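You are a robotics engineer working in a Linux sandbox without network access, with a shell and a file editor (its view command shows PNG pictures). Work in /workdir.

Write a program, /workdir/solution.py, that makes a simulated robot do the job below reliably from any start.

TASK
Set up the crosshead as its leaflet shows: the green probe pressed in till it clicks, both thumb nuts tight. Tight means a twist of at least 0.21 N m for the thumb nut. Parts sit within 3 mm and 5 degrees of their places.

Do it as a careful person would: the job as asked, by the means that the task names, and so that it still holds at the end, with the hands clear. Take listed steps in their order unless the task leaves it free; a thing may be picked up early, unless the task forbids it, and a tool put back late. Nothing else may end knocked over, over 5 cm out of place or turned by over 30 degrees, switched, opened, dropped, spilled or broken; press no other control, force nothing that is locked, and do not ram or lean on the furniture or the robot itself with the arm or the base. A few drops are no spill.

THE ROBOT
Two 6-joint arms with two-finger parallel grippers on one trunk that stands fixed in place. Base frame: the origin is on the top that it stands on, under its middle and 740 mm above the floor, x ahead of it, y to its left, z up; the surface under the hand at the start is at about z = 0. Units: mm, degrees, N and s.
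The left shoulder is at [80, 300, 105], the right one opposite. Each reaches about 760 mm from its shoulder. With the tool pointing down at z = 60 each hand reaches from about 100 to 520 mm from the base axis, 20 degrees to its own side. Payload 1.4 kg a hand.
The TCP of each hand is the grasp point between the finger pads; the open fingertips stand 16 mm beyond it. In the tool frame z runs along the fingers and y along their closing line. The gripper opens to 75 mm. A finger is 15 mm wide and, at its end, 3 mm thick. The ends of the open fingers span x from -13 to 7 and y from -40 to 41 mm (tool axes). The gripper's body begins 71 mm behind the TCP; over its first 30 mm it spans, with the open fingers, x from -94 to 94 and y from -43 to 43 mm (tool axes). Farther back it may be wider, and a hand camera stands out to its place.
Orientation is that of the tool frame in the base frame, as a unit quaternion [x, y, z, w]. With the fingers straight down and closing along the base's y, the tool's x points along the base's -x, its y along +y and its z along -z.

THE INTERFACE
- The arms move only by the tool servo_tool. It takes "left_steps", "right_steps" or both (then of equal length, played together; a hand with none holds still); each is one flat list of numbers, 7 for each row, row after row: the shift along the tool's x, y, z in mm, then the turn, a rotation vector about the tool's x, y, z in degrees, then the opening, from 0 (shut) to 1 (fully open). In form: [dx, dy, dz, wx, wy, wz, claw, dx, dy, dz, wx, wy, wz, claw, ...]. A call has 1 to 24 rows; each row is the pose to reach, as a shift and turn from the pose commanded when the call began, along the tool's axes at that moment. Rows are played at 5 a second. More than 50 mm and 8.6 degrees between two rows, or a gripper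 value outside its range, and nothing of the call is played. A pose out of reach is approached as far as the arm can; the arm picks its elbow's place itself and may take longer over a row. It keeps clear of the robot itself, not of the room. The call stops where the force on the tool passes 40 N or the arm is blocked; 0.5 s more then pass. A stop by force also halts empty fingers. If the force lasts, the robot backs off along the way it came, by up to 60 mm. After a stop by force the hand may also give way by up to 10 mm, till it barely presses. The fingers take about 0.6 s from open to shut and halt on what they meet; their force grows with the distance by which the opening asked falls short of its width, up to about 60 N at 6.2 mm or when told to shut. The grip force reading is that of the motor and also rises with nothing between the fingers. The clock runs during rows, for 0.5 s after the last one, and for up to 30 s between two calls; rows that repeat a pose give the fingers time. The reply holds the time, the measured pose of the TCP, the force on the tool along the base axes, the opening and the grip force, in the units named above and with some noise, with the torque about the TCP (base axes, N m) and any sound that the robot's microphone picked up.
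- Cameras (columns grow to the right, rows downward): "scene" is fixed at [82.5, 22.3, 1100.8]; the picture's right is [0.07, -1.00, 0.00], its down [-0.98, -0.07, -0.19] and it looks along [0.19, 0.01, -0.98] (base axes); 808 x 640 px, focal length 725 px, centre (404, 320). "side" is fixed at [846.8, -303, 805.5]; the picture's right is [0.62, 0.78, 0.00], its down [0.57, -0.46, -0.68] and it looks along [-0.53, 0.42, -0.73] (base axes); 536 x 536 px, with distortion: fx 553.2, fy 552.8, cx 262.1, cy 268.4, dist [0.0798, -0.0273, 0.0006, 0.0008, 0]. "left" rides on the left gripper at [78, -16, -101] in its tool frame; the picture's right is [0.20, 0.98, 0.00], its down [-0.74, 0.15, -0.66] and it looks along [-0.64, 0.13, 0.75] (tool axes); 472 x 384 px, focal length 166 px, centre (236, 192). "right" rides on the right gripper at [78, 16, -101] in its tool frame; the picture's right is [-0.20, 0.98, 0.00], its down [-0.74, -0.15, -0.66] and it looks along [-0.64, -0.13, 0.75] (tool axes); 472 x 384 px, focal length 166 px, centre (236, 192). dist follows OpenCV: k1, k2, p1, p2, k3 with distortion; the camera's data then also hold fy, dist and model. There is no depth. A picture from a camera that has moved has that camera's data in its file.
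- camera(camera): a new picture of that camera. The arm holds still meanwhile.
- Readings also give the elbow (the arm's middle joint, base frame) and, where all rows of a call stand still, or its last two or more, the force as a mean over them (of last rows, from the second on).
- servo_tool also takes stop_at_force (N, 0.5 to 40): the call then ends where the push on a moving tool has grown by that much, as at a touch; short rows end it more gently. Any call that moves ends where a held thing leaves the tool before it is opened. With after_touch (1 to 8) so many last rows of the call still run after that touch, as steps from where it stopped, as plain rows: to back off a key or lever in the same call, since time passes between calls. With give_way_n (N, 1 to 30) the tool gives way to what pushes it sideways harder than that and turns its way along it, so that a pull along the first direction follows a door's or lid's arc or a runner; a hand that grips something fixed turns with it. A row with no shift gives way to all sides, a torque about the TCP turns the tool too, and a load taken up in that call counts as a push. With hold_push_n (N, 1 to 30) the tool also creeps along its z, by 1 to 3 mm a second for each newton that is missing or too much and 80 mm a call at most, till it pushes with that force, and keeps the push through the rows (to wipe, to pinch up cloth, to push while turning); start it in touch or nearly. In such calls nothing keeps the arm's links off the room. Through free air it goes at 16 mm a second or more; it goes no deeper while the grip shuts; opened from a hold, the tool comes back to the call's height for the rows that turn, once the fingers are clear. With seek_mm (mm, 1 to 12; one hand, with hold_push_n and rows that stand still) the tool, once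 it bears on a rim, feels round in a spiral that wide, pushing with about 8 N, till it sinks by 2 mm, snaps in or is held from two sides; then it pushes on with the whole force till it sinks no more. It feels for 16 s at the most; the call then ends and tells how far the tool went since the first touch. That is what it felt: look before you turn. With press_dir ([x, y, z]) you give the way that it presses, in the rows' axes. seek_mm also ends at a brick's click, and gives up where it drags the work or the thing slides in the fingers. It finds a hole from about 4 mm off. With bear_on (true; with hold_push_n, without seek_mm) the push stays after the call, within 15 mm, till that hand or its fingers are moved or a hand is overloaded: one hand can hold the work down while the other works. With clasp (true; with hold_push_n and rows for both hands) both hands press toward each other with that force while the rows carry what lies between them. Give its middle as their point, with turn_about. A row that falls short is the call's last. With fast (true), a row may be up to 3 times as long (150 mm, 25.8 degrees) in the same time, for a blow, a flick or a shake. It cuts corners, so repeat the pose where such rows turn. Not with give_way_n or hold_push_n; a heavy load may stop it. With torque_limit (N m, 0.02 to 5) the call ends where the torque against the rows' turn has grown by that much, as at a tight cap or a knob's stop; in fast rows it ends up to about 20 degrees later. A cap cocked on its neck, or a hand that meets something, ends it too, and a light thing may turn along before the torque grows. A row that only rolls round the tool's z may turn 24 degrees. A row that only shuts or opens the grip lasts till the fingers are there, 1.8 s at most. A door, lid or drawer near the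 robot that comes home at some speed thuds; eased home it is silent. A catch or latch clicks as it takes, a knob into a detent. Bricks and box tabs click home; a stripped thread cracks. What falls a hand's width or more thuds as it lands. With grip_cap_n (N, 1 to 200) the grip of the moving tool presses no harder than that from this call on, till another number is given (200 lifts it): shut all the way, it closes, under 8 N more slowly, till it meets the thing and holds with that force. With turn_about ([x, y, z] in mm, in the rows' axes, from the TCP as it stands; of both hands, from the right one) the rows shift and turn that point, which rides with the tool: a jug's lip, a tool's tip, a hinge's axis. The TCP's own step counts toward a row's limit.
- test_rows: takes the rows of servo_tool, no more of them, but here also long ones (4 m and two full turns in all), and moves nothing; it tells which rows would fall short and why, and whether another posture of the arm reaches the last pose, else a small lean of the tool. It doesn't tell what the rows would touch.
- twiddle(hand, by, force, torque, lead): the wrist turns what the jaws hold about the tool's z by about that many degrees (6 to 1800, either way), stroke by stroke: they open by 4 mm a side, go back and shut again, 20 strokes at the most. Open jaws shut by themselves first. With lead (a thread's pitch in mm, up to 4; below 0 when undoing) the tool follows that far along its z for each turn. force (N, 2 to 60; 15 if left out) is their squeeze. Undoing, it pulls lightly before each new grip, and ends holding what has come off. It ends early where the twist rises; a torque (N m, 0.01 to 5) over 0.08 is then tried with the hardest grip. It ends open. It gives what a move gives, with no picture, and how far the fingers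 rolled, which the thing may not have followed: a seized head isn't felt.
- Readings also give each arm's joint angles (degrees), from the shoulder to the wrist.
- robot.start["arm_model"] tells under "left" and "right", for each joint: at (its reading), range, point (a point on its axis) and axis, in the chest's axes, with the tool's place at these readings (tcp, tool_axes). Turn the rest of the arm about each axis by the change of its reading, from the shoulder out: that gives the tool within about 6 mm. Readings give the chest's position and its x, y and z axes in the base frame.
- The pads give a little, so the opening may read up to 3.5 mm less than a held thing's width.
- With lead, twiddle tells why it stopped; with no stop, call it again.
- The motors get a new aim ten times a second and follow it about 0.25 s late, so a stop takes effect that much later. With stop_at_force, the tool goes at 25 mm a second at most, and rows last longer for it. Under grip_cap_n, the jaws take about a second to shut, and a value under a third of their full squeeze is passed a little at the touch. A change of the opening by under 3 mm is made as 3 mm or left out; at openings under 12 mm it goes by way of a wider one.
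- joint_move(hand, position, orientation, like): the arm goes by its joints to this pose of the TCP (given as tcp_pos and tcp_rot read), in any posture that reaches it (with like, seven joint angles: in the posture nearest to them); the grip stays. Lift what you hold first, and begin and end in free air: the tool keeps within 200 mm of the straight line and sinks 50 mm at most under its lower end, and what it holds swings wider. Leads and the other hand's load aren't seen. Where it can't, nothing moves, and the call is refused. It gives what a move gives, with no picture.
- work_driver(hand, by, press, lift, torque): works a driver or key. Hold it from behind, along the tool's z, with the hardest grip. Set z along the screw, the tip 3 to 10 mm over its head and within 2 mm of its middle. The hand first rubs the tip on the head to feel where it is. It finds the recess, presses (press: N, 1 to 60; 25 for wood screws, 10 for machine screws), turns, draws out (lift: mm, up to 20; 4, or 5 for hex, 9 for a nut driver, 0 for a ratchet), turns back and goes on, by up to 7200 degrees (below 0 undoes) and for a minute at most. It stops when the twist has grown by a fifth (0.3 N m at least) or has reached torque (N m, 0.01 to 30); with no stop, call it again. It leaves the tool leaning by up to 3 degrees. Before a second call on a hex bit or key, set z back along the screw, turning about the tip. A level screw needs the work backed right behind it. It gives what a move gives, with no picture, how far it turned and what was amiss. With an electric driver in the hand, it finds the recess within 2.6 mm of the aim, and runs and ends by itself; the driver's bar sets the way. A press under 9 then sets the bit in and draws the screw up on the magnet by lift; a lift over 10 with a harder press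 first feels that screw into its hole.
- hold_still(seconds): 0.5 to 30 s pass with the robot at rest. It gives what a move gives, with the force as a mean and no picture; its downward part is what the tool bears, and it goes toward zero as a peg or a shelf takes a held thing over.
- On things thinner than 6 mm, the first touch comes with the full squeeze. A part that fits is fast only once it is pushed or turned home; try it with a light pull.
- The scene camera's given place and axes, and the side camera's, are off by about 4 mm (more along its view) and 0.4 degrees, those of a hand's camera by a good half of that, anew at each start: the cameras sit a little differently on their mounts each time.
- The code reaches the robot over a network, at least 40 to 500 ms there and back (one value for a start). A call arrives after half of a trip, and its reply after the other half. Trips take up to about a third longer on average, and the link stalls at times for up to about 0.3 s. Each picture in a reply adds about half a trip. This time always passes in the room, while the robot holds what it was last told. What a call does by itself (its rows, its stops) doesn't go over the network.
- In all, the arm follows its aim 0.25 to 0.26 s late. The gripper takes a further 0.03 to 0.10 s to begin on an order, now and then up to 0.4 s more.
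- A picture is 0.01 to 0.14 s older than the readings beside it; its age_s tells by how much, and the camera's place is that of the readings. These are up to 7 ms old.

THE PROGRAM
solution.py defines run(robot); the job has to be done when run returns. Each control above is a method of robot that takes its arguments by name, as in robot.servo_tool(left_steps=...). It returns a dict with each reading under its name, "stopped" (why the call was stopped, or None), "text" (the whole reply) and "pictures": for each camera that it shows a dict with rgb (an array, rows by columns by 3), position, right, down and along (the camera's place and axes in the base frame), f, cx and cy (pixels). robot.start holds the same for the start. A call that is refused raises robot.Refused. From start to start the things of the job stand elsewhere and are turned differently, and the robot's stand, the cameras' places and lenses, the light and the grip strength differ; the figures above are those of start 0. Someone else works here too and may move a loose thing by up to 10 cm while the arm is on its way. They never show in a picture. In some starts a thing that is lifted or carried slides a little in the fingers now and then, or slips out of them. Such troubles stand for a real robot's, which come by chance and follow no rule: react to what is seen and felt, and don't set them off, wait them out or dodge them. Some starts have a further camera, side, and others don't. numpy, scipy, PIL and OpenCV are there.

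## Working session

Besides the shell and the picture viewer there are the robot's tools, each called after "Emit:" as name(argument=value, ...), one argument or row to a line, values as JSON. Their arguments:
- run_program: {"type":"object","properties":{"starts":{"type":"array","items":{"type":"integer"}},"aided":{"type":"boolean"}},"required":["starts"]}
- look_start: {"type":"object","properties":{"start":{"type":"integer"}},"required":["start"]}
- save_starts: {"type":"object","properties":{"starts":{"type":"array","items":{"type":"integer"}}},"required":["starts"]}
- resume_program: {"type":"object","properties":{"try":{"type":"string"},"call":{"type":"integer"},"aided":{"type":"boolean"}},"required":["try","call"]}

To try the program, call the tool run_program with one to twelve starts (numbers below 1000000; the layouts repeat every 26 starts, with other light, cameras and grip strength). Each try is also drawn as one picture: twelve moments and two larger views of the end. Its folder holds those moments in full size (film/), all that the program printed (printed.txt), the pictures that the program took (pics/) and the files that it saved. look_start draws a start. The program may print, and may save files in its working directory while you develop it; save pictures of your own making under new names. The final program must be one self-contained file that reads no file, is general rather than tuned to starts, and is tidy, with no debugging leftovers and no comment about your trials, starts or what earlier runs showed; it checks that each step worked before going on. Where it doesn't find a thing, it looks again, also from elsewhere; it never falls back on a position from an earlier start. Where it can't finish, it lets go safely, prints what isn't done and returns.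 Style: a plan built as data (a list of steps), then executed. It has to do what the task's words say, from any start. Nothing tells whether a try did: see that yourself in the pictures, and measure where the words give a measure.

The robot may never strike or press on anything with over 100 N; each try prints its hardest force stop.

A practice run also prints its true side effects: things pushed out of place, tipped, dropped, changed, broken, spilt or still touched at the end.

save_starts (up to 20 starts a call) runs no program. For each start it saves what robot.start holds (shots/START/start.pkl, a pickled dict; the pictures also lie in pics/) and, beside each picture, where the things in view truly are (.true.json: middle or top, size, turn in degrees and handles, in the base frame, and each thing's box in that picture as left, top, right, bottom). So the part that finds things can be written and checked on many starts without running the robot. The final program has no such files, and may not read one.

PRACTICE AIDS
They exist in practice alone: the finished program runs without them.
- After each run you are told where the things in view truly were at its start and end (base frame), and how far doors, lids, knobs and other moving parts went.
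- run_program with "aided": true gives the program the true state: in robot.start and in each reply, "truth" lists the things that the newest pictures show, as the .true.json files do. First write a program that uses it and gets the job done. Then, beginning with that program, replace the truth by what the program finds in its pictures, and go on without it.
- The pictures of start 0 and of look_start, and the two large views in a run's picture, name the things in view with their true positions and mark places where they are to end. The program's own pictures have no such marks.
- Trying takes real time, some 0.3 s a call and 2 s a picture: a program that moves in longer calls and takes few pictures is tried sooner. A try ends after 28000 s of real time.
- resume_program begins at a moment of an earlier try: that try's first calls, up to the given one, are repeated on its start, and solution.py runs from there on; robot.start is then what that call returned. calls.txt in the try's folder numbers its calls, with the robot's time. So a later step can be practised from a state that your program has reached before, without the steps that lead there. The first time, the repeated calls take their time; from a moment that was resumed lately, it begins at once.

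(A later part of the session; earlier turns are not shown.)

```bash
cd /workdir; cat src/b_shapes.py src/c_sight.py
```

```text
# ---------------------------------------------------------------- shapes


@dataclass
class Shape:
    """A solid made of upright cones and boxes, with the edges by which it is seen.

    A rim's or an outline's last number tells whether the picture is brighter
    outside it (1), inside it (-1) or either (0).
    """

    cones: tuple = ()     # x, y, z0, z1, r0, r1
    boxes: tuple = ()     # x, y, z0, z1, half x, half y
    bores: tuple = ()     # x, y, z0, z1, r
    rims: tuple = ()      # x, y, z, r, contrast
    outlines: tuple = ()  # z, half x, half y, contrast
    flanks: tuple = ()    # z0, z1, r0, r1
    under: tuple = ()     # z, r: rims that count only in a view from the side or from below
    spacing: float = 2.5

    def __post_init__(self):
        edges = [(np.zeros((0, 3)), np.zeros((0, 3)), 0)]
        for x, y, z, r, contrast in self.rims:
            out = spokes(int(np.clip(6.3 * r / self.spacing, 10, 48)))
            edges.append(((x, y, z) + r * out, np.cross(UP, out), contrast))
        for z, a, b, contrast in self.outlines:
            for out, half, length in zip(spokes(4), (a, b, a, b), (b, a, b, a)):
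                along = np.cross(UP, out)
                s = np.linspace(2 - length, length - 2, int(length / self.spacing))[:, None]
                edges.append((z * UP + half * out + s * along, along + 0 * s, contrast))
        self.points = np.vstack([e[0] for e in edges])
        self.tangents = np.vstack([e[1] for e in edges])
        self.contrasts = np.concatenate([np.full(len(e[0]), e[2]) for e in edges])
        self.radius = max([np.hypot(c[0], c[1]) + max(c[4:]) for c in self.cones]
                          + [np.hypot(abs(b[0]) + b[4], abs(b[1]) + b[5]) for b in self.boxes])
        self.height = max(s[3] for s in (*self.cones, *self.boxes))
        self.middle, self.reach = UP * self.height / 2, np.hypot(self.radius, self.height / 2)
        self.pieces = [np.vstack([(x, y, z0) + r0 * spokes(8), (x, y, z1) + r1 * spokes(8)])
                       for x, y, z0, z1, r0, r1 in self.cones]
        self.pieces += [lattice(x + np.linspace(-a, a, 7), (y - b, y, y + b), (z0, z1)) for x, y, z0, z1, a, b in self.boxes]
        self.hull = np.vstack(self.pieces)

    def distance(self, points):
        """How far points of the shape's frame lie outside it."""
        x, y, z = np.moveaxis(points, -1, 0)
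        d = np.full(x.shape, 1e3)
        for cx, cy, z0, z1, r0, r1 in self.cones:
            r = r0 + (r1 - r0) * np.clip((z - z0) / (z1 - z0), 0, 1)
            d = np.minimum(d, corner(np.hypot(x - cx, y - cy) - r, np.maximum(z0 - z, z - z1)))
        for cx, cy, z0, z1, a, b in self.boxes:
            side = corner(np.abs(x - cx) - a, np.abs(y - cy) - b)
            d = np.minimum(d, corner(side, np.maximum(z0 - z, z - z1)))
        for cx, cy, z0, z1, r in self.bores:
            d = np.maximum(d, -np.maximum(np.hypot(x - cx, y - cy) - r, np.maximum(z0 - z, z - z1)))
        return d

    def edges(self, eye):
        """Edge points, their tangents and contrasts, as seen from a point of the shape's frame."""
        points, tangents = [self.points], [self.tangents]
        for z, r in self.under if eye[2] - self.height < 0.4 * np.hypot(eye[0], eye[1]) else ():
            points.append(r * spokes(24) + z * UP)
            tangents.append(np.cross(UP, spokes(24)))
        for z0, z1, r0, r1 in self.flanks:
            slope = (r1 - r0) / (z1 - z0)
            cosine = (r0 + slope * (eye[2] - z0)) / max(np.hypot(eye[0], eye[1]), 1e-6)
            if abs(cosine) >= 1:
                continue
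            s = np.linspace(1, z1 - z0 - 1, max(2, int(1.3 * (z1 - z0) / self.spacing)))[:, None]
            for sign in (1, -1):
                out = about(2, bearing(eye) + sign * np.degrees(np.arccos(cosine)))[:, 0]
                points.append((r0 + slope * s) * out + (z0 + s) * UP)
                tangents.append(unit(UP + slope * out) + 0 * s)
        points = np.vstack(points)
        return points, np.vstack(tangents), np.r_[self.contrasts, np.zeros(len(points) - len(self.points))]


def corner(a, b):
    return np.hypot(np.maximum(a, 0), np.maximum(b, 0)) + np.minimum(np.maximum(a, b), 0)


def turned_shape(steps, bores=(), rims=(), flanks=(), under=(), spacing=2.0):
    """A shape of revolution: steps are (z0, z1, r0, r1), bores (z0, z1, r), rims (z, r)."""
    return Shape(cones=[(0, 0, *s) for s in steps], bores=[(0, 0, *b) for b in bores],
                 rims=[(0, 0, z, r, 0) for z, r in rims], flanks=flanks, under=under, spacing=spacing)


TOP = 70.0
STUD_TOP = TOP + 80
HEATER_HOLES = [(40, 40), (40, -40), (-40, 40), (-40, -40)]
STUDS = [(0, 42), (0, -42)]
PROBE_HOLE = (-42, 0)

BLOCK = Shape(
    cones=[(x, y, TOP, STUD_TOP, 4, 4) for x, y in STUDS] + [(x, y, 10, 15, 7, 7) for x in (-61, 61) for y in (-74, 74)],
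    boxes=[(0, 0, 0, 10, 73, 85.3), (0, 0, 0, TOP, 58, 58), (75, 0, 12, TOP - 2, 17, 26)],
    bores=[(0, 0, TOP - 30, TOP + 1, 21.7), (*PROBE_HOLE, TOP - 26, TOP + 1, 2.6)]
    + [(x, y, TOP - 38, TOP + 1, 5) for x, y in HEATER_HOLES],
    rims=[(0, 0, TOP, 21.7, 1), (*PROBE_HOLE, TOP, 2.56, 1)]
    + [(x, y, TOP, 4.92, 1) for x, y in HEATER_HOLES],
    outlines=[(TOP, 58, 58, -1), (10, 73, 85.3, 0)])

SHAPES = {
    "sleeve": turned_shape([(0, 30, 21, 21), (30, 40, 27, 27)], [(29, 41, 12.5)], [(39.3, 27), (40, 13.1)],
                           under=[(0.4, 20.8), (30.4, 26.8)]),
    "guider": turned_shape([(0, 10, 12, 12), (10, 20, 15, 15), (20, 43, 11.1, 2.9)], [],
                           [(0.6, 11.6), (10.8, 14.4), (20.2, 14.8), (20.8, 10.9), (43, 3.1)],
                           [(0, 10, 12, 12), (10, 20, 14.7, 14.7), (20, 43, 11.1, 3)]),
    "ring": turned_shape([(0, 16, 27, 27)], [(-1, 17, 15.6)], [(0.4, 26.8), (0.2, 15.7), (15.5, 26.9), (16, 15.9)],
                         [(0, 16, 26.7, 26.7)]),
    "carrier": turned_shape([(0, 5, 15, 15), (5, 22, 27, 27)], [(-1, 23, 11.5), (12, 23, 16.5)],
                            [(5.7, 26.3), (21.7, 26.7), (21.7, 16.3)], [(5, 22, 26.6, 26.6)], [(0.2, 14.8)]),
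    "die": turned_shape([(0, 17, 16, 16), (17, 26, 9, 9)], [], [(17, 16), (26, 8.6), (26, 2.3)], under=[(0.4, 15.8)]),
    "heater": turned_shape([(0, 37, 4.8, 4.8), (37, 58, 8, 8)], [], [(0.8, 4.7), (37.9, 8), (57.4, 8.1), (58.4, 4.5)],
                           [(1, 37, 4.85, 4.85), (38, 57, 8, 8)], spacing=1.5),
    "probe": turned_shape([(0, 2, 1.1, 2.3), (2, 24, 2.3, 2.3), (24, 46, 6.8, 6.8)], [],
                          [(0, 1.1), (24.1, 6.8), (46, 6.8)], [(2, 24, 2.25, 2.25), (24, 46, 6.9, 6.9)], spacing=1.5),
    "plate": Shape(boxes=[(0, 0, 0, 10, 58, 21)], bores=[(0, 0, -1, 11, 10.5), (42, 0, -1, 11, 4.6), (-42, 0, -1, 11, 4.6)],
                   rims=[(0, 0, 10, 10.5, 0), (42, 0, 10, 4.6, 0), (-42, 0, 10, 4.6, 0)],
                   outlines=[(10, 58, 21, 0), (0, 58, 21, 0)]),
    "collar": turned_shape([(0, 9, 11, 11)], [(-1, 10, 4.4)], [(8.8, 11), (9, 4.4)],
                           under=[(0.2, 11), (0, 4.4)], spacing=1.5),
    "nut": turned_shape([(0, 4, 8, 8), (4, 14, 15, 15)], [(-1, 15, 4)], [(5.5, 14), (13.7, 14.5), (14.5, 3.9)],
                        [(4, 13, 14.5, 14.5)], [(0.2, 8), (0, 3.9)]),
}

TUMBLES = {  # the tilts at which a part may come to rest when it falls over
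    "sleeve": (79,), "guider": (90, 118), "ring": (90,), "carrier": (90,), "die": (90,),
    "heater": (84.5,), "probe": (90,), "plate": (), "collar": (90,), "nut": (90,)}

RACK = Shape(boxes=[(0, 0, 0, 46, 20, 108)])
POST = turned_shape([(0, 45, 50, 50), (45, 1000, 30, 30)])
ARM_BASE = turned_shape([(0, 135, 45, 45)])
LEAFLET = Shape(boxes=[(2, 0, 0, 328, 2, 210), (70, 0, 0, 220, 70, 200)])


@dataclass(eq=False)
class Thing:
    kind: str
    shape: Shape
    T: np.ndarray
    fixed: bool = False
    trust: float = 1.0  # how sure it is that the thing is there

    @property
    def place(self):
        return self.T[:3, 3]

    @property
    def bottom(self):
        return carry(self.T, self.shape.hull)[:, 2].min()

    @property
    def top(self):
        return carry(self.T, self.shape.hull)[:, 2].max()

    @property
    def centre(self):
        """The point of the table under its middle."""
        return carry(self.T, self.shape.middle) * (1, 1, 0)


def resting(kind, tilt):
    """A part's pose on the table, tipped about the y axis, with its middle over the origin."""
    R, shape = about(1, tilt), SHAPES[kind]
    return pose(R, (-(R @ shape.middle)[0], 0, -(shape.hull @ R[2]).min()))


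def distance(points, things):
    return np.min([thing.shape.distance(carry(inverse(thing.T), points)) for thing in things], 0)


def clearance(spheres, things):
    """For each set of spheres (x, y, z, r) the least gap to the table and the things, 40 at most."""
    centres, radii = spheres[..., :3].reshape(-1, 3), spheres[..., 3].ravel()
    gap = np.minimum(centres[:, 2] - radii, 40)
    for thing in things:
        near = norm(centres - carry(thing.T, thing.shape.middle), axis=1) < thing.shape.reach + radii + 40
        gap[near] = np.minimum(gap[near], thing.shape.distance(carry(inverse(thing.T), centres[near])) - radii[near])
    return gap.reshape(spheres.shape[:-1]).min(-1)
# ---------------------------------------------------------------- pictures


def sample(image, uv, mode=cv2.INTER_LINEAR):
    """The image's values at an array of pixel positions."""
    shape = uv.shape[:-1]
    uv = uv.reshape(-1, 2).astype(np.float32)
    grid = np.resize(uv, (len(uv) // 1024 + 1, 1024, 2))
    values = cv2.remap(image, grid, None, mode, borderMode=cv2.BORDER_REPLICATE)
    return values.reshape((-1,) + image.shape[2:])[:len(uv)].reshape(shape + image.shape[2:])


def camera_pose(picture):
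    u, _, v = np.linalg.svd(np.array([picture[k] for k in ("right", "down", "along")], float).T)
    return pose(u @ v, picture["position"])


class View:
    """A picture, the best known pose of its camera, and the solids that hide part of it."""

    def __init__(self, picture, T, hiders=()):
        self.T, self.hiders = T, list(hiders)
        self.focal = np.array([picture["f"], picture.get("fy", picture["f"])])
        self.centre = np.array([picture["cx"], picture["cy"]]) - 0.5
        rgb = np.asarray(picture["rgb"], np.float32)
        if picture.get("dist") is not None:
            K = np.array([[self.focal[0], 0, self.centre[0]], [0, self.focal[1], self.centre[1]], [0, 0, 1]])
            rgb = cv2.undistort(rgb, K, np.array(picture["dist"], float))
        self.rgb = cv2.GaussianBlur(rgb, (0, 0), 0.6)
        r, g, b = np.moveaxis(self.rgb, -1, 0)
        self.tones = np.dstack([(r + g + b) / 3, 1.3 * (r - g), 0.6 * (r + g) - 1.2 * b])
        self.size = np.array(rgb.shape[1::-1])

    def pixels(self, points):
        """Pixel positions of points of the camera's frame."""
        return self.centre + self.focal * points[..., :2] / np.maximum(points[..., 2:], 1)

    def project(self, points):
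        return self.pixels(carry(inverse(self.T), points))

    def inside(self, uv, border=3):
        return ((uv > border) & (uv < self.size - 1 - border)).all(-1)

    def on_level(self, uv, z):
        """Where the rays through pixels meet a level plane."""
        rays = np.concatenate([(uv - self.centre) / self.focal, np.ones_like(uv[..., :1])], -1) @ self.T[:3, :3].T
        return self.T[:3, 3] + rays * (z - self.T[2, 3]) / np.minimum(rays[..., 2:], -1e-3)

    def hidden(self, points, solids, margin):
        """Which points of the base frame lie behind one of the solids, given as (shape, pose)."""
        eye = self.T[:3, 3]
        rays, length = unit(eye - points), norm(eye - points, axis=1)
        found = np.zeros(len(points), bool)
        for shape, T in solids:
            middle, reach = carry(T, shape.middle), shape.reach + max(margin, 0)
            along = ((middle - points) * rays).sum(1)
            near = (norm(middle - points - along[:, None] * rays, axis=1) < reach) & (along > -reach) & ~found
            if near.any():
                s = along[near, None] + np.arange(-reach, reach, 2.0)
                d = shape.distance(carry(inverse(T), points[near, None] + s[..., None] * rays[near, None]))
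                found[near] = ((d < np.minimum(margin, s / 3 - 0.7)) & (s > 0) & (s < length[near, None] - 20)).any(1)
        return found


@dataclass
class Fit:
    """Where a shape and its pivot were seen, and how well its edges agreed with the picture."""

    T: np.ndarray
    pivot: np.ndarray
    agreement: float
    count: int
    information: np.ndarray


class Outline:
    """The edges of a shape that a view should show if the shape stood near a pose."""

    def __init__(self, view, shape, T, others=()):
        points, tangents, contrasts = shape.edges(carry(inverse(T), view.T[:3, 3]))
        placed = carry(T, points)
        seen = view.inside(view.project(placed)) & ~view.hidden(placed, [(shape, T)], -0.3)
        seen &= ~view.hidden(placed, [*view.hiders, *others], 1.5)
        self.view, self.points, self.tangents, self.contrasts = view, points[seen], tangents[seen], contrasts[seen]

    def at(self, T):
        """Pixel positions and normals of the edges, for one pose of the shape or many."""
        M = inverse(self.view.T) @ T
        R = np.swapaxes(M[..., :3, :3], -1, -2)
        points = self.points @ R + M[..., None, :3, 3]
        uv = self.view.pixels(points)
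        along = unit(self.view.pixels(points + 0.1 * self.tangents @ R) - uv)
        return uv, np.stack([-along[..., 1], along[..., 0]], -1)

    def strength(self, step):
        """Edge strength of steps in tone across the edges (first axis: the edges)."""
        contrast = self.contrasts.reshape((-1,) + (1,) * (step.ndim - 2))
        return np.where(contrast == 0, norm(step, axis=-1), contrast * step[..., 0])

    def scores(self, poses, blur):
        """How well each pose lays the edges on steps of the picture, from 0 to 1."""
        tones = cv2.GaussianBlur(self.view.tones, (0, 0), blur)
        uv, normal = (np.swapaxes(a, 0, 1) for a in self.at(poses))
        along = normal[..., ::-1] * (1, -1)
        across, beside = (sample(tones, uv + blur * d) - sample(tones, uv - blur * d) for d in (normal, along))
        return np.tanh(np.maximum(self.strength(across) - norm(beside, axis=-1), 0) / 18).mean(0)

    def measure(self, T, reach):
        """For each edge point the offset of the nearest clear step, and whether there is one."""
        uv, normal = self.at(T)
        s = np.arange(-reach - 1, reach + 1.01, 0.5)
        tones = sample(self.view.tones, uv[:, None] + normal[:, None] * s[:, None], cv2.INTER_CUBIC)
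        g, s = self.strength(tones[:, 2:] - tones[:, :-2]), s[2:-2]
        before, peak, after = g[:, :-2], g[:, 1:-1], g[:, 2:]
        merit = np.where((peak >= before) & (peak > after), np.minimum(peak, 12 + 0.3 * peak), 0)
        i, k = np.arange(len(g)), (merit * np.exp(-(s / reach) ** 2)).argmax(1)
        before, peak, after = before[i, k], peak[i, k], after[i, k]
        offset = s[k] + 0.25 * np.clip((before - after) / np.minimum(before - 2 * peak + after, -1e-6), -1, 1)
        return uv + normal * offset[:, None], normal, np.where(merit[i, k] > 4, np.minimum(peak / 15, 1), 0)


def fit_shape(view, shape, T, spread, pivot=None, start=None, others=(), reaches=(3, 2, 1.5, 1.5)):
    """Fits a shape's edges to a view.

    The shape is expected at T, give or take `spread` along and about the axes of `pivot`.
    """
    pivot = T if pivot is None else pivot
    tail, spread = inverse(pivot) @ T, np.maximum(spread, 1e-3)
    x = np.zeros(6) if start is None else untwist(inverse(pivot) @ start @ inverse(tail))
    outline = Outline(view, shape, pivot @ twist(x) @ tail, others)
    if len(outline.points) < 12:
        return Fit(T, pivot, 0.0, 0, np.zeros((6, 6)))
    for reach in reaches:
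        target, normal, weight = outline.measure(pivot @ twist(x) @ tail, reach)
        for scale in (reach / 2, reach / 3, reach / 4):
            poses = np.array([pivot @ twist(x + d) @ tail for d in np.vstack([np.zeros(6), 0.01 * np.eye(6)])])
            errors = ((outline.at(poses)[0] - target) * normal).sum(-1)
            error, J = errors[0], (errors[1:] - errors[0]).T / 0.01
            w = weight / (1 + (error / scale) ** 2) ** 2
            information = J.T @ (w[:, None] * J)
            x = x - np.linalg.solve(information + np.diag(spread ** -2.0), J.T @ (w * error) + x / spread ** 2)
    agreement = float(np.mean(np.sqrt(weight) * (np.abs(error) < 0.7)))
    return Fit(pivot @ twist(x) @ tail, pivot @ twist(x), agreement, len(error), information)


def shifts(T, span, step, yaws=(0,), plane=np.eye(4)):
    """Poses round T, shifted along the x and y axes of a plane."""
    offsets = np.arange(-span, span + 0.1, step)
    turns = pose(about(2, np.array(yaws, float)) @ T[:3, :3], T[:3, 3])
    return (pose(p=lattice(offsets, offsets, [0]) @ plane[:3, :3].T)[:, None] @ turns).reshape(-1, 4, 4)


def search_shape(view, shape, T, spread, guesses, blur=1.2, tries=3, **options):
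    """Fits a shape from the best few of many guessed poses."""
    outline = Outline(view, shape, T, options.get("others", ()))
    if len(outline.points) < 12:
        return Fit(T, T, 0.0, 0, np.zeros((6, 6)))
    scores, middles = outline.scores(guesses, blur), view.project(guesses[:, :3, 3])
    fits = []
    for _ in range(tries):
        best = scores.argmax()
        fits.append(fit_shape(view, shape, T, spread, start=guesses[best], **options))
        scores[norm(middles - middles[best], axis=1) < 2.5 * blur] = -1
    return max(fits, key=lambda f: f.agreement * min(1, f.count / (0.7 * len(outline.points))))
```

```bash
cd /workdir; cat src/f_survey.py src/g_planning.py
```

```text
# ---------------------------------------------------------------- finding things by their colours

TABLE_COLOUR = np.array([0.66, 1.0, 0.83], np.float32)
BACKDROPS = ("table", "ground", "dim")
STANDING, LEANING = np.eye(4), pose(about(1, 36))


def ramp(x, low, high):
    return np.clip((x - low) / (high - low), 0, 1)


def colour_maps(view, covered=()):
    """How much each pixel looks like each material; spheres in `covered` blank out the arms."""
    r, g, b = np.moveaxis(view.rgb, -1, 0)
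    table = (g > 1.25 * r) & (g > 1.05 * b) & (g < 2 * r)
    glare = ramp(np.minimum(r, g), 205, 235) * ramp(b / (r + 1), 0.97, 0.88)
    typical = np.median(view.rgb[table], 0) if table.any() else 100 * TABLE_COLOUR
    r, g, b = np.moveaxis(view.rgb / typical * TABLE_COLOUR + 0.02, -1, 0)
    grey = (r + g + b) / 3
    solid, warm, blue = ramp(r / g, 0.74, 0.86), ramp(b / r, 0.9, 0.76), ramp(b / g, 1.15, 1.35)
    green = ramp(b / g, 0.76, 0.68) * ramp(r / g, 0.76, 0.66)
    plain = solid * (1 - warm) * (1 - blue)
    brightest = cv2.dilate(grey, np.ones((7, 7)))
    maps = {"solid": solid, "warm": np.maximum(warm * solid, glare), "blue": blue, "green": green,
            "table": (1 - solid) * (1 - blue) * (1 - green), "cold": 1 - warm * ramp(grey, 0.5, 1),
            "steel": plain * ramp(grey, 0.6, 0.9), "black": solid * (1 - warm) * ramp(grey, 1.5, 1.2),
            "white": solid * ramp(b / r, 0.6, 0.72) * ramp(grey, 0.9, 1.2),
            "hole": ramp(grey / brightest, 0.85, 0.6), "shade": ramp(grey / brightest, 0.9, 0.75),
            "face": ramp(grey / brightest, 0.55, 0.75)}
    maps["dim"], maps["ground"] = 1 - maps["white"], maps["table"] + 0.8 * blue
    seen = np.ones(grey.shape, np.float32)
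    for x, y, z, radius in covered:
        point = carry(inverse(view.T), (x, y, z))
        if point[2] > radius:
            cv2.circle(seen, np.round(view.pixels(point)).astype(int), int(radius * view.focal[0] / point[2]), 0, -1)
    seen[[0, -1]] = seen[:, [0, -1]] = 0
    return {name: (m * seen + 0.5 * (1 - seen) * (name in BACKDROPS)).astype(np.float32) for name, m in maps.items()}


def circles(z, *radii):
    return np.vstack([r * spokes(12) + z * UP for r in radii])


def border(z, a, b):
    return np.vstack([lattice((-a, a), np.linspace(-b, b, 5), [z]), lattice(np.linspace(-a, a, 5), (-b, b), [z])])


@dataclass
class Look:
    """How a thing looks when it rests in one way: zones of (material, points, share expected)."""

    kind: str
    zones: list
    rest: np.ndarray = field(default_factory=lambda: STANDING)
    yaws: tuple = (0,)
    stride: float = 1.2


LOOKS = [
    Look("sleeve", [("steel", circles(40, 17, 24), 1), ("ground", circles(40, 32), 0.7), ("hole", circles(30, 1), 0.7)]),
    Look("guider", [("warm", circles(20, 7, 13), 0.9), ("ground", circles(20, 20), 0.7), ("face", circles(20, 13), 0.9),
                    ("shade", circles(28, 5), 0.8)]),
    Look("ring", [("warm", circles(16, 18.5, 24), 1), ("ground", circles(16, 32), 0.7), ("cold", circles(16, 4, 11), 0.8)]),
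    Look("carrier", [("black", circles(22, 19, 24), 1), ("ground", circles(14, 35), 0.9), ("shade", circles(22, 14), 0.4)]),
    Look("die", [("steel", circles(17, 13), 0.9), ("steel", circles(26, 5), 0.9), ("ground", circles(17, 21), 0.8)]),
    Look("heater", [("white", circles(58, 1, 5.5), 1), ("face", circles(58, 1), 1), ("dim", circles(56, 12.5), 0.7),
                    ("ground", circles(50, 16), 0.45)]),
    Look("probe", [("green", circles(46, 1, 4), 1), ("warm", circles(24, 14), 0.55)], flat(0, 0, 0, 22)),
    Look("plate", [("black", lattice((-53, -30, -18, 18, 30, 53), (-15, 15), [10]), 1), ("ground", border(5, 64, 28), 0.9),
                   ("ground", circles(5, 4), 0.8)], yaws=range(0, 180, 6), stride=3),
    Look("collar", [("steel", circles(9, 7.7), 0.9), ("hole", circles(9, 1), 1), ("ground", circles(9, 15), 0.8)]),
    Look("nut", [("warm", circles(14, 7, 12), 1), ("face", circles(14, 7, 11), 1), ("hole", circles(14, 1), 1),
                 ("ground", circles(14, 20), 0.7)]),
    Look("heater", [("white", lattice([-4], (-4, 4), (41, 47, 54)), 1),
                    ("solid", lattice([-4], [0], (4, 12, 20, 28)), 0.8),
                    ("ground", lattice([0], (-9.5, 9.5), (2, 12, 22)), 0.9),
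                    ("ground", lattice([0], (-13, 13), (42, 54)), 0.9),
                    ("ground", lattice([0], (-3, 3), (-6, 65)), 0.9)],
         resting("heater", *TUMBLES["heater"]), range(0, 360, 8), 2),
]


def fallen_look(kind, tilt):
    """How a part looks that has fallen over: its material all through it, and the ground round its corners."""
    shape, rest, steps = SHAPES[kind], resting(kind, tilt), np.arange(-60, 60, 2.0)
    points = lattice(steps, steps, steps)
    inner = points[shape.distance(points) < -2.4]
    inner = inner[np.random.default_rng(0).permutation(len(inner))[:36]]
    hull, level_z = carry(rest, shape.hull), carry(rest, shape.middle)[2]
    margins = 5 + 0.5 * np.abs(hull[:, 2] - level_z)
    corners = (spokes(16) @ hull.T + margins).argmax(1)
    around = hull[corners] * (1, 1, 0) + margins[corners, None] * spokes(16) + level_z * UP
    material = next(look.zones[0][0] for look in LOOKS if look.kind == kind)
    zones = [(material, inner, 0.85), ("ground", carry(inverse(rest), around), 0.9)]
    return Look(kind, zones, rest, range(0, 360, 8), 2)


FALLEN_LOOKS = [fallen_look(kind, tilt) for kind, tilts in TUMBLES.items() for tilt in tilts if kind != "heater"]
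BLOCK_LOOK = Look("block", [("steel", lattice((-52, -27, 27, 52), (-52, -25, 25, 52), [TOP]), 1),
                            ("blue", border(10, 67, 79), 0.5), ("table", border(10, 100, 94), 0.8),
                            ("face", border(TOP, 54, 54), 1)], yaws=range(0, 180, 5), stride=4)
RACK_LOOK = Look("rack", [("warm", lattice((-12, 12), np.linspace(-98, 98, 8), [44]), 1),
                          ("table", border(30, 34, 116), 0.8)], yaws=range(0, 180, 4), stride=5)
LEAFLET_LOOK = Look("leaflet", [("white", lattice([0], np.linspace(-200, 200, 9), (8, 50)), 0.8),
                                ("table", lattice([0], np.linspace(-200, 200, 9), (-10, -25)), 0.9),
                                ("table", lattice([0], (-235, -222, 222, 235), (5, 20, 35)), 0.9),
                                ("hole", lattice([0], np.linspace(-190, 190, 20), np.linspace(20, 160, 8)), 0.12)],
                    LEANING, range(0, 360, 3), 8)


def likeness(view, maps, look, places, yaw):
    """Of many places on the table, those where a thing of this look may stand, with their scores."""
    scores, eye = np.ones(len(places)), inverse(view.T)
    for material, points, share in look.zones:
        local = carry(flat(0, 0, yaw) @ look.rest, points) @ eye[:3, :3].T
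        value = sample(maps[material], view.pixels(carry(eye, places)[:, None] + local)).mean(1) / share
        scores = scores * (np.minimum(value, 1) + 0.1 * value) / 1.1
        places, scores = places[scores > 0.25], scores[scores > 0.25]
        if not len(places):
            break
    return places, scores


def spot(view, maps, look, count=8):
    """The best places for a look, as (score, pose), best first."""
    material, points, _ = look.zones[0]
    anchor = carry(look.rest, points[0])
    rows, columns = np.nonzero(maps[material] > 0.5)
    hits = view.on_level(np.c_[columns, rows].astype(float), anchor[2])
    hits = hits[(np.abs(hits[:, 0] - 350) < 550) & (np.abs(hits[:, 1]) < 1100)]
    cells = np.round(hits[:, :2] / look.stride) @ (1, 1j)
    hits = hits[np.unique(cells, return_index=True)[1]]
    hits = hits[near_table(view, maps, hits, look)]
    found = []
    for yaw in look.yaws if len(hits) else ():
        places, scores = likeness(view, maps, look, hits - about(2, yaw) @ anchor, yaw)
        found += [(score, place, yaw) for score, place in zip(scores, places)]
    best = []
    for score, place, yaw in sorted(found, key=lambda f: -f[0]):
        T = flat(place[0], place[1], yaw) @ look.rest
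        if all(norm(T[:2, 3] - other[:2, 3]) > 15 for _, other in best):
            best.append((score, T))
        if len(best) == count:
            break
    return best


def near_table(view, maps, points, look):
    """Which points show close enough to the table's colour to be the rim of a thing."""
    away = cv2.distanceTransform((maps["ground"] < 0.75).astype(np.uint8), cv2.DIST_L2, 3)
    return sample(away, view.project(points)) * norm(points - view.T[:3, 3], axis=1) / view.focal[0] < 15 + 8 * look.stride


def blank(view, maps, thing):
    """Takes a known thing out of the colour maps, but for the block's base, against which parts still show."""
    for piece in thing.shape.pieces[:1 if thing.kind == "leaflet" else None]:
        if piece[:, 2].max() > 10 or thing.kind != "block":
            outline = cv2.convexHull(view.project(carry(thing.T, piece)).round().astype(np.int32))
            for name, m in maps.items():
                cv2.fillConvexPoly(m, outline, 0.7 * (name in BACKDROPS))


def spot_parts(view, maps, looks, hiders):
    """What may be loose parts of these looks."""
    for look in looks:
        shape, spread = SHAPES[look.kind], np.array([3, 3, 0, 0, 0, 5 * (len(look.yaws) > 1)])
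        for score, T in spot(view, maps, look, 14):
            options = dict(pivot=pose(p=T[:3, 3]), others=hiders)
            fit = fit_shape(view, shape, T, spread, **options)
            if score > 0.6 > fit.agreement:
                fit = search_shape(view, shape, T, spread, shifts(T, 4, 1), 0.8, 2, reaches=(1.5, 1.5), **options)
            yield Thing(look.kind, shape, fit.T, trust=score * min(1, fit.agreement / 0.7))


def rests_seen(view, part, hiders):
    """Fits a part to a close view, near its known place, in every way in which it may rest."""
    offsets, spread = pose(p=lattice(range(-24, 25, 2), range(-24, 25, 2), [0])), np.array([20, 20, 5, 1, 1, 6])
    for tilt in (0, *TUMBLES[part.kind]):
        for yaw in range(0, 360, 10) if tilt else (0,):
            rest = resting(part.kind, tilt)
            T = flat(*part.centre[:2], yaw) @ rest
            T = search_shape(view, part.shape, T, spread, offsets @ T, 1.5, 1, pivot=level(T), others=hiders).T
            fit = fit_shape(view, part.shape, T, spread, level(T), others=hiders, reaches=(2, 1.5))
            middle = carry(fit.T, part.shape.middle)
            yield fit.agreement * min(1, fit.count / 40) - 0.08 * (tilt > 0), flat(*middle[:2], bearing(fit.T[:, 2])) @ rest


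def shows_bare(view, maps, part, hiders):
    """Whether a view shows bare table where a part should be."""
    look = min((look for look in LOOKS + FALLEN_LOOKS if look.kind == part.kind), key=lambda k: abs(k.rest - part.T)[2, 2])
    points = (carry(part.T, look.zones[0][1])[:, None] + circles(0, 0, 6)[11:]).reshape(-1, 3)
    uv = view.project(points)
    if not view.inside(uv).all() or sample(maps["table"], uv).mean() < 0.9:
        return False
    return not view.hidden(points[::13], hiders, 5).any()


def overlap(a, b):
    """Whether two things stand too close to be both real."""
    inner = carry(inverse(a.T) @ b.T, (b.shape.hull - b.shape.middle) * 0.7 + b.shape.middle)
    return a.shape.distance(inner).min() < 0 or norm((a.place - b.place)[:2]) < (32 if a.kind == b.kind else 15)
# ---------------------------------------------------------------- planning grasps and ways

GRIPS = {  # width between the pads; height of the fingertips over the part's foot, from above and from below
    "sleeve": (54, 32, 38), "guider": (30, 12, 19), "ring": (54, 3, 14), "carrier": (54, 8, 20), "die": (32, 10.5, 15),
    "heater": (16, 40, 53), "probe": (14, 35, 43), "plate": (42, 2, 8), "collar": (22, 2, 8), "nut": (30, 5.5, 13)}
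OTHER_GRIPS = {"heater": [(0, 0, 6)], "plate": [(x, 0, 0) for x in (-38, -20, 20, 38)]}  # shifts of the fingertips
BANKS = (0, 10, -10, 20, -20)  # tilts of the closing line, for parts that level fingers cannot get at
CRUISE_FLOOR = 70.0
RAKE_LENGTH = 34.0


def grasp(kind, place, tilt, heading):
    """The tool's pose that holds an upright part standing at a place. Leaning fingers reach past its axis."""
    R, t = tool_turn(tilt, heading), np.radians(np.asarray(tilt, float))[..., None]
    past = 6.5 * np.sign(t) * (np.abs(np.cos(t)) - np.cos(2 * t)) * about(2, heading)[..., 0]
    height = np.where(np.cos(t) > 0, GRIPS[kind][1] + 6.5 * np.abs(np.sin(t)), GRIPS[kind][2] - 6.5 * np.abs(np.sin(t)))
    return pose(R, place + past + height * UP - R @ (-1, 0, TIP))


def lying(T):
    return T[2, 2] < 0.7


def at_rest(T):
    """How a part stands once it is let go in a stance."""
    return T if lying(T) else level(T)


def grips(kind, fine, seating, flat_out):
    """Poses of the tool in the frame of a part that it holds, and how awkward each is.

    A part that is only to be moved may be held off its middle, and from any side if it lies flat.
    The more the hand leans, the worse its camera sees a thin part meet its hole.
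    """
    loose = fine and not (seating and kind == "plate")
    tilts = np.arange(-130, 131, 5.0) if flat_out else np.arange(-45, 68, 2.5) if fine else np.arange(-10, 66, 5.0)
    places = np.array([(0, 0, 0), *(OTHER_GRIPS.get(kind, ()) if loose else ())], float)
    awkward = np.abs(tilts - 10) / 10 + np.maximum(-10 - tilts, 0) / 6
    awkward += 4 * (tilts > 62) * flat_out
    awkward += np.maximum(tilts - 45, 0) / 1.2 * (seating and kind in ("heater", "probe"))
    awkward = norm(places, axis=1)[:, None] / 6 + np.minimum(awkward, 9 if flat_out else 99)
    return np.concatenate([grasp(kind, place, tilts, 0) for place in places]), awkward.ravel()


def is_round(thing):
    """Whether a thing, as it rests, looks alike from all sides."""
    return not thing.shape.boxes and not lying(thing.T)


def stances(thing, step, banks=(0,)):
    """The part's frame, turned in each way in which the fingers can close on it; a bank tips it as they do."""
    if not is_round(thing):
        return thing.T @ pose(about(2, np.array([0.0, 180.0])))
    R = (thing.T[:3, :3] @ about(2, np.arange(0, 360, step)) @ about(0, np.array(banks, float)[:, None])).reshape(-1, 3, 3)
    waist = (GRIPS[thing.kind][1] + 8) * UP
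    return pose(R, carry(thing.T, waist) - R @ waist)


def holding(stance, grip):
    """The tool's pose on a part, with the fingertips kept off the table."""
    T = stance @ grip
    lowest = (T[..., 2, :] @ np.array([(-6, 0, TIP, 1), (6.5, 0, TIP, 1)]).T).min(-1)
    return pose(p=np.maximum(2 - lowest, 0)[..., None] * UP) @ T


def lift_height(thing):
    """How far the fingers rise from a grasp to stand clear over the part, and the part over its hole."""
    return max(thing.shape.height - GRIPS[thing.kind][1], min(thing.bottom, 36), 0.75 * thing.top * lying(thing.T)) + 14


def rate(arm, poses, opening, rise, things):
    """What it costs to work at tool poses and come to them from above; infinite where it cannot be done."""
    q = arm.posture(np.array([raised(poses, h) for h in (0, min(12, rise), (12 + rise) / 2, rise)]))
    slack = arm.chain.slack(q).min(0)
    costs, able = np.full(slack.shape, np.inf), slack > 2
    if able.any():
        q = q[:, able]
        spheres = arm.spheres(q, opening)
        gaps, own = clearance(spheres, things), arm.chain.self_gap(q).min(0)
        gaps[0] = np.where(gaps[0] > 0, clearance(spheres[0][:, spheres[0, 0, :, 3] > 11], things), -1)
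        cost = 25 / (slack[able] + 1) + np.maximum(11 - gaps.min(0), 0) + np.maximum(25 - own, 0) / 4
        cost += (np.abs(q[0, :, 5]) + np.abs(q[0, :, 4] - 90)) / 90
        costs[able] = np.where((gaps.min(0) > 0) & (gaps[0] > 3) & (own > -25), cost, np.inf)
    for failed in arm.failures:
        alike = (poses[..., :3, :3] * failed[:3, :3]).sum((-1, -2)) > 2.8
        costs += 6 * (alike & (norm(poses[..., :3, 3] - failed[:3, 3], axis=-1) < 70))
    return costs


class Site:
    """The ways in which an arm can hold a part in one place: a cost for each grip and each stance."""

    def __init__(self, arm, stands, holds, opening, rise, things):
        self.arm, self.stands, self.tools = arm, stands, holding(stands, holds[:, None])
        self.costs = rate(arm, self.tools, min(opening, OPENING), rise, things)
        self.costs += 30 * np.abs(stands[:, 2, 1])
        self.gaps = arm.chain.self_gap(arm.posture(self.tools))

    def stance(self, grip):
        """The best stance for a grip; None if the robot refuses it, and then it is struck out and its like cost more."""
        best = self.costs[grip].argmin()
        if self.arm.reaches(self.tools[grip, best]):
            return self.stands[best]
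        self.costs[grip, best] = np.inf
        if self.gaps[grip, best] < 25:
            self.costs += 4 * (self.gaps < self.gaps[grip, best] + 2)
        return None


def hooks(R, pull, depth):
    """For turns of the tool: where the shut fingers, so deep behind a part, meet its top edge, and their slope there."""
    z = np.arange(TIP, -45, -1.0)
    back, front, thickness = Jaws.profile(z)
    edges = np.stack([np.c_[x, side * thickness, z] for x in (back, front) for side in (1, -1)], 1).reshape(-1, 3)
    edges, each = edges @ np.swapaxes(R, 1, 2), range(len(R))
    lowest = edges[each, edges[:, :4, 2].argmin(1)]
    points = edges[each, np.where(edges[..., 2] < lowest[:, 2:] + depth, edges @ pull, -np.inf).argmax(1)]
    return np.c_[points[:, :2], lowest[:, 2] + depth], np.degrees(np.arctan2(depth, (points - lowest) @ pull))


def rake_stroke(arm, thing, pull, depth, things):
    """The cost and the tool's poses of a stroke that draws a part along."""
    middle, top = thing.centre, min(thing.top, 14)
    track = middle + np.linspace(0, RAKE_LENGTH, 3)[:, None] * pull
    room = distance(track + 7 * UP, things)
    if room.min() < min(room[0], thing.shape.radius):
        return np.inf, None
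    turns = lattice(np.arange(35, 66, 2.5), bearing(middle - arm.chain.base) + np.arange(-40, 41, 5), range(-90, 91, 10))
    R = tool_turn(turns[:, 0], turns[:, 1]) @ about(2, turns[:, 2])
    points, slope = hooks(R, pull, depth)
    behind = np.nonzero(distance(middle + 7 * UP - np.c_[:70] * pull, [thing]) < 1.5)[0].max()
    tools = pose(R, (track - behind * pull + top * UP)[:, None] - points)
    able = np.nonzero((slope > 8) & (arm.chain.slack(arm.posture(tools[2])) > 2))[0]
    if not len(able):
        return np.inf, None
    able = able[::len(able) // 700 + 1]
    costs = rate(arm, tools[:, able], 0, 10, things) + np.maximum(35 - slope[able], 0) / 2
    apart = 3 - np.einsum("aij,bij->ab", R[able], R[able])
    before, after = costs[[0, 2], None] + np.where(apart < 0.1, 60 * apart, np.inf)
    totals = before.min(1) + costs[1] + after.min(1)
    best = totals.argmin()
    dbg("option", arm.side, pull, depth, totals[best], slope[able][best])
    return totals[best] + 60 / depth, tools[range(3), able[[before[best].argmin(), best, after[best].argmin()]]]


def cruise_postures(arm, ends):
    """Postures high over the table to pass through between two others."""
    found = []
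    for q in ends:
        reach = norm((arm.chain.forward(q)[:3, 3] - arm.chain.base)[:2])
        for radius, height in itertools.product((reach, 0.5 * reach + 90, 170), (150, 220, 300)):
            R = tool_turn(np.array([0, 10, 20, 30, 45, 60]), 0)
            options = arm.chain.backward(pose(R, arm.chain.base * (1, 1, 0) + (radius, 0, height)))
            found += [(q[0], *o[1:5], q[5]) for o in options[arm.chain.slack(options) > 4][:1]]
    return found


def headroom(arm, q, things):
    """The nearest posture straight above another in which the hand has some room all round."""
    above = arm.posture(pose(p=np.arange(10, 71, 10.0)[:, None] * UP) @ arm.forward(q))
    postures = np.vstack([q, above[np.cumprod(arm.chain.slack(above) > 1.5) > 0]])
    return postures[np.minimum(clearance(arm.body(postures), things), 13).argmax()]


def route(arm, goal, things):
    """Postures that lead the arm and what it holds to a goal, clear of the things and no farther out than needed."""
    nodes = np.array([arm.q, headroom(arm, goal, things), *cruise_postures(arm, (arm.q, goal))])
    poses = arm.forward(nodes)
    lengths = np.maximum(np.abs(nodes[:, None] - nodes).max(-1), norm(poses[:, None, :3, 3] - poses[:, :3, 3], axis=-1) / 4)
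    at_ends = np.minimum(clearance(arm.body(nodes[:2]), things), arm.chain.self_gap(nodes[:2]))
    farthest = max(norm((poses[:2, :3, 3] - arm.chain.base)[:, :2], axis=1).max() + 30, 360)

    @functools.lru_cache(maxsize=None)
    def room(i, j, doubt):
        q = np.linspace(nodes[i], nodes[j], int(lengths[i, j] / 2.5) + 2)
        spheres, tool = arm.body(q), arm.forward(q)[:, None, :3, 3]
        away = norm(tool - poses[:2, :3, 3], axis=-1)
        aside = norm((tool - poses[:2, :3, 3])[..., :2], axis=-1).min(1)
        if ((spheres[..., 2] - spheres[..., 3]).min(1) < np.minimum(aside - 10, CRUISE_FLOOR)).any():
            return -1.0
        if norm((tool - arm.chain.base)[..., :2], axis=-1).max() > farthest:
            return -1.0
        gaps = np.minimum(clearance(spheres + (0, 0, 0, doubt), things), arm.chain.self_gap(q))
        return np.where(gaps < (at_ends - doubt - 2 + away / 8).min(1), gaps, 40).min()

    ways = [(0, *via, 1) for count in range(3) for via in itertools.permutations(range(2, len(nodes)), count)]
    ways.sort(key=lambda way: sum(lengths[leg] + 3 for leg in zip(way, way[1:])))
    for doubt, margin in ((arm.doubt, 24), (0, 24), (0, 14), (0, 6)):
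        for way in ways:
            if all(room(*leg, doubt) > margin for leg in zip(way, way[1:])):
                return [*nodes[list(way[1:])], goal]
    raise Trouble(f"no clear way for the {arm.side} arm")
```

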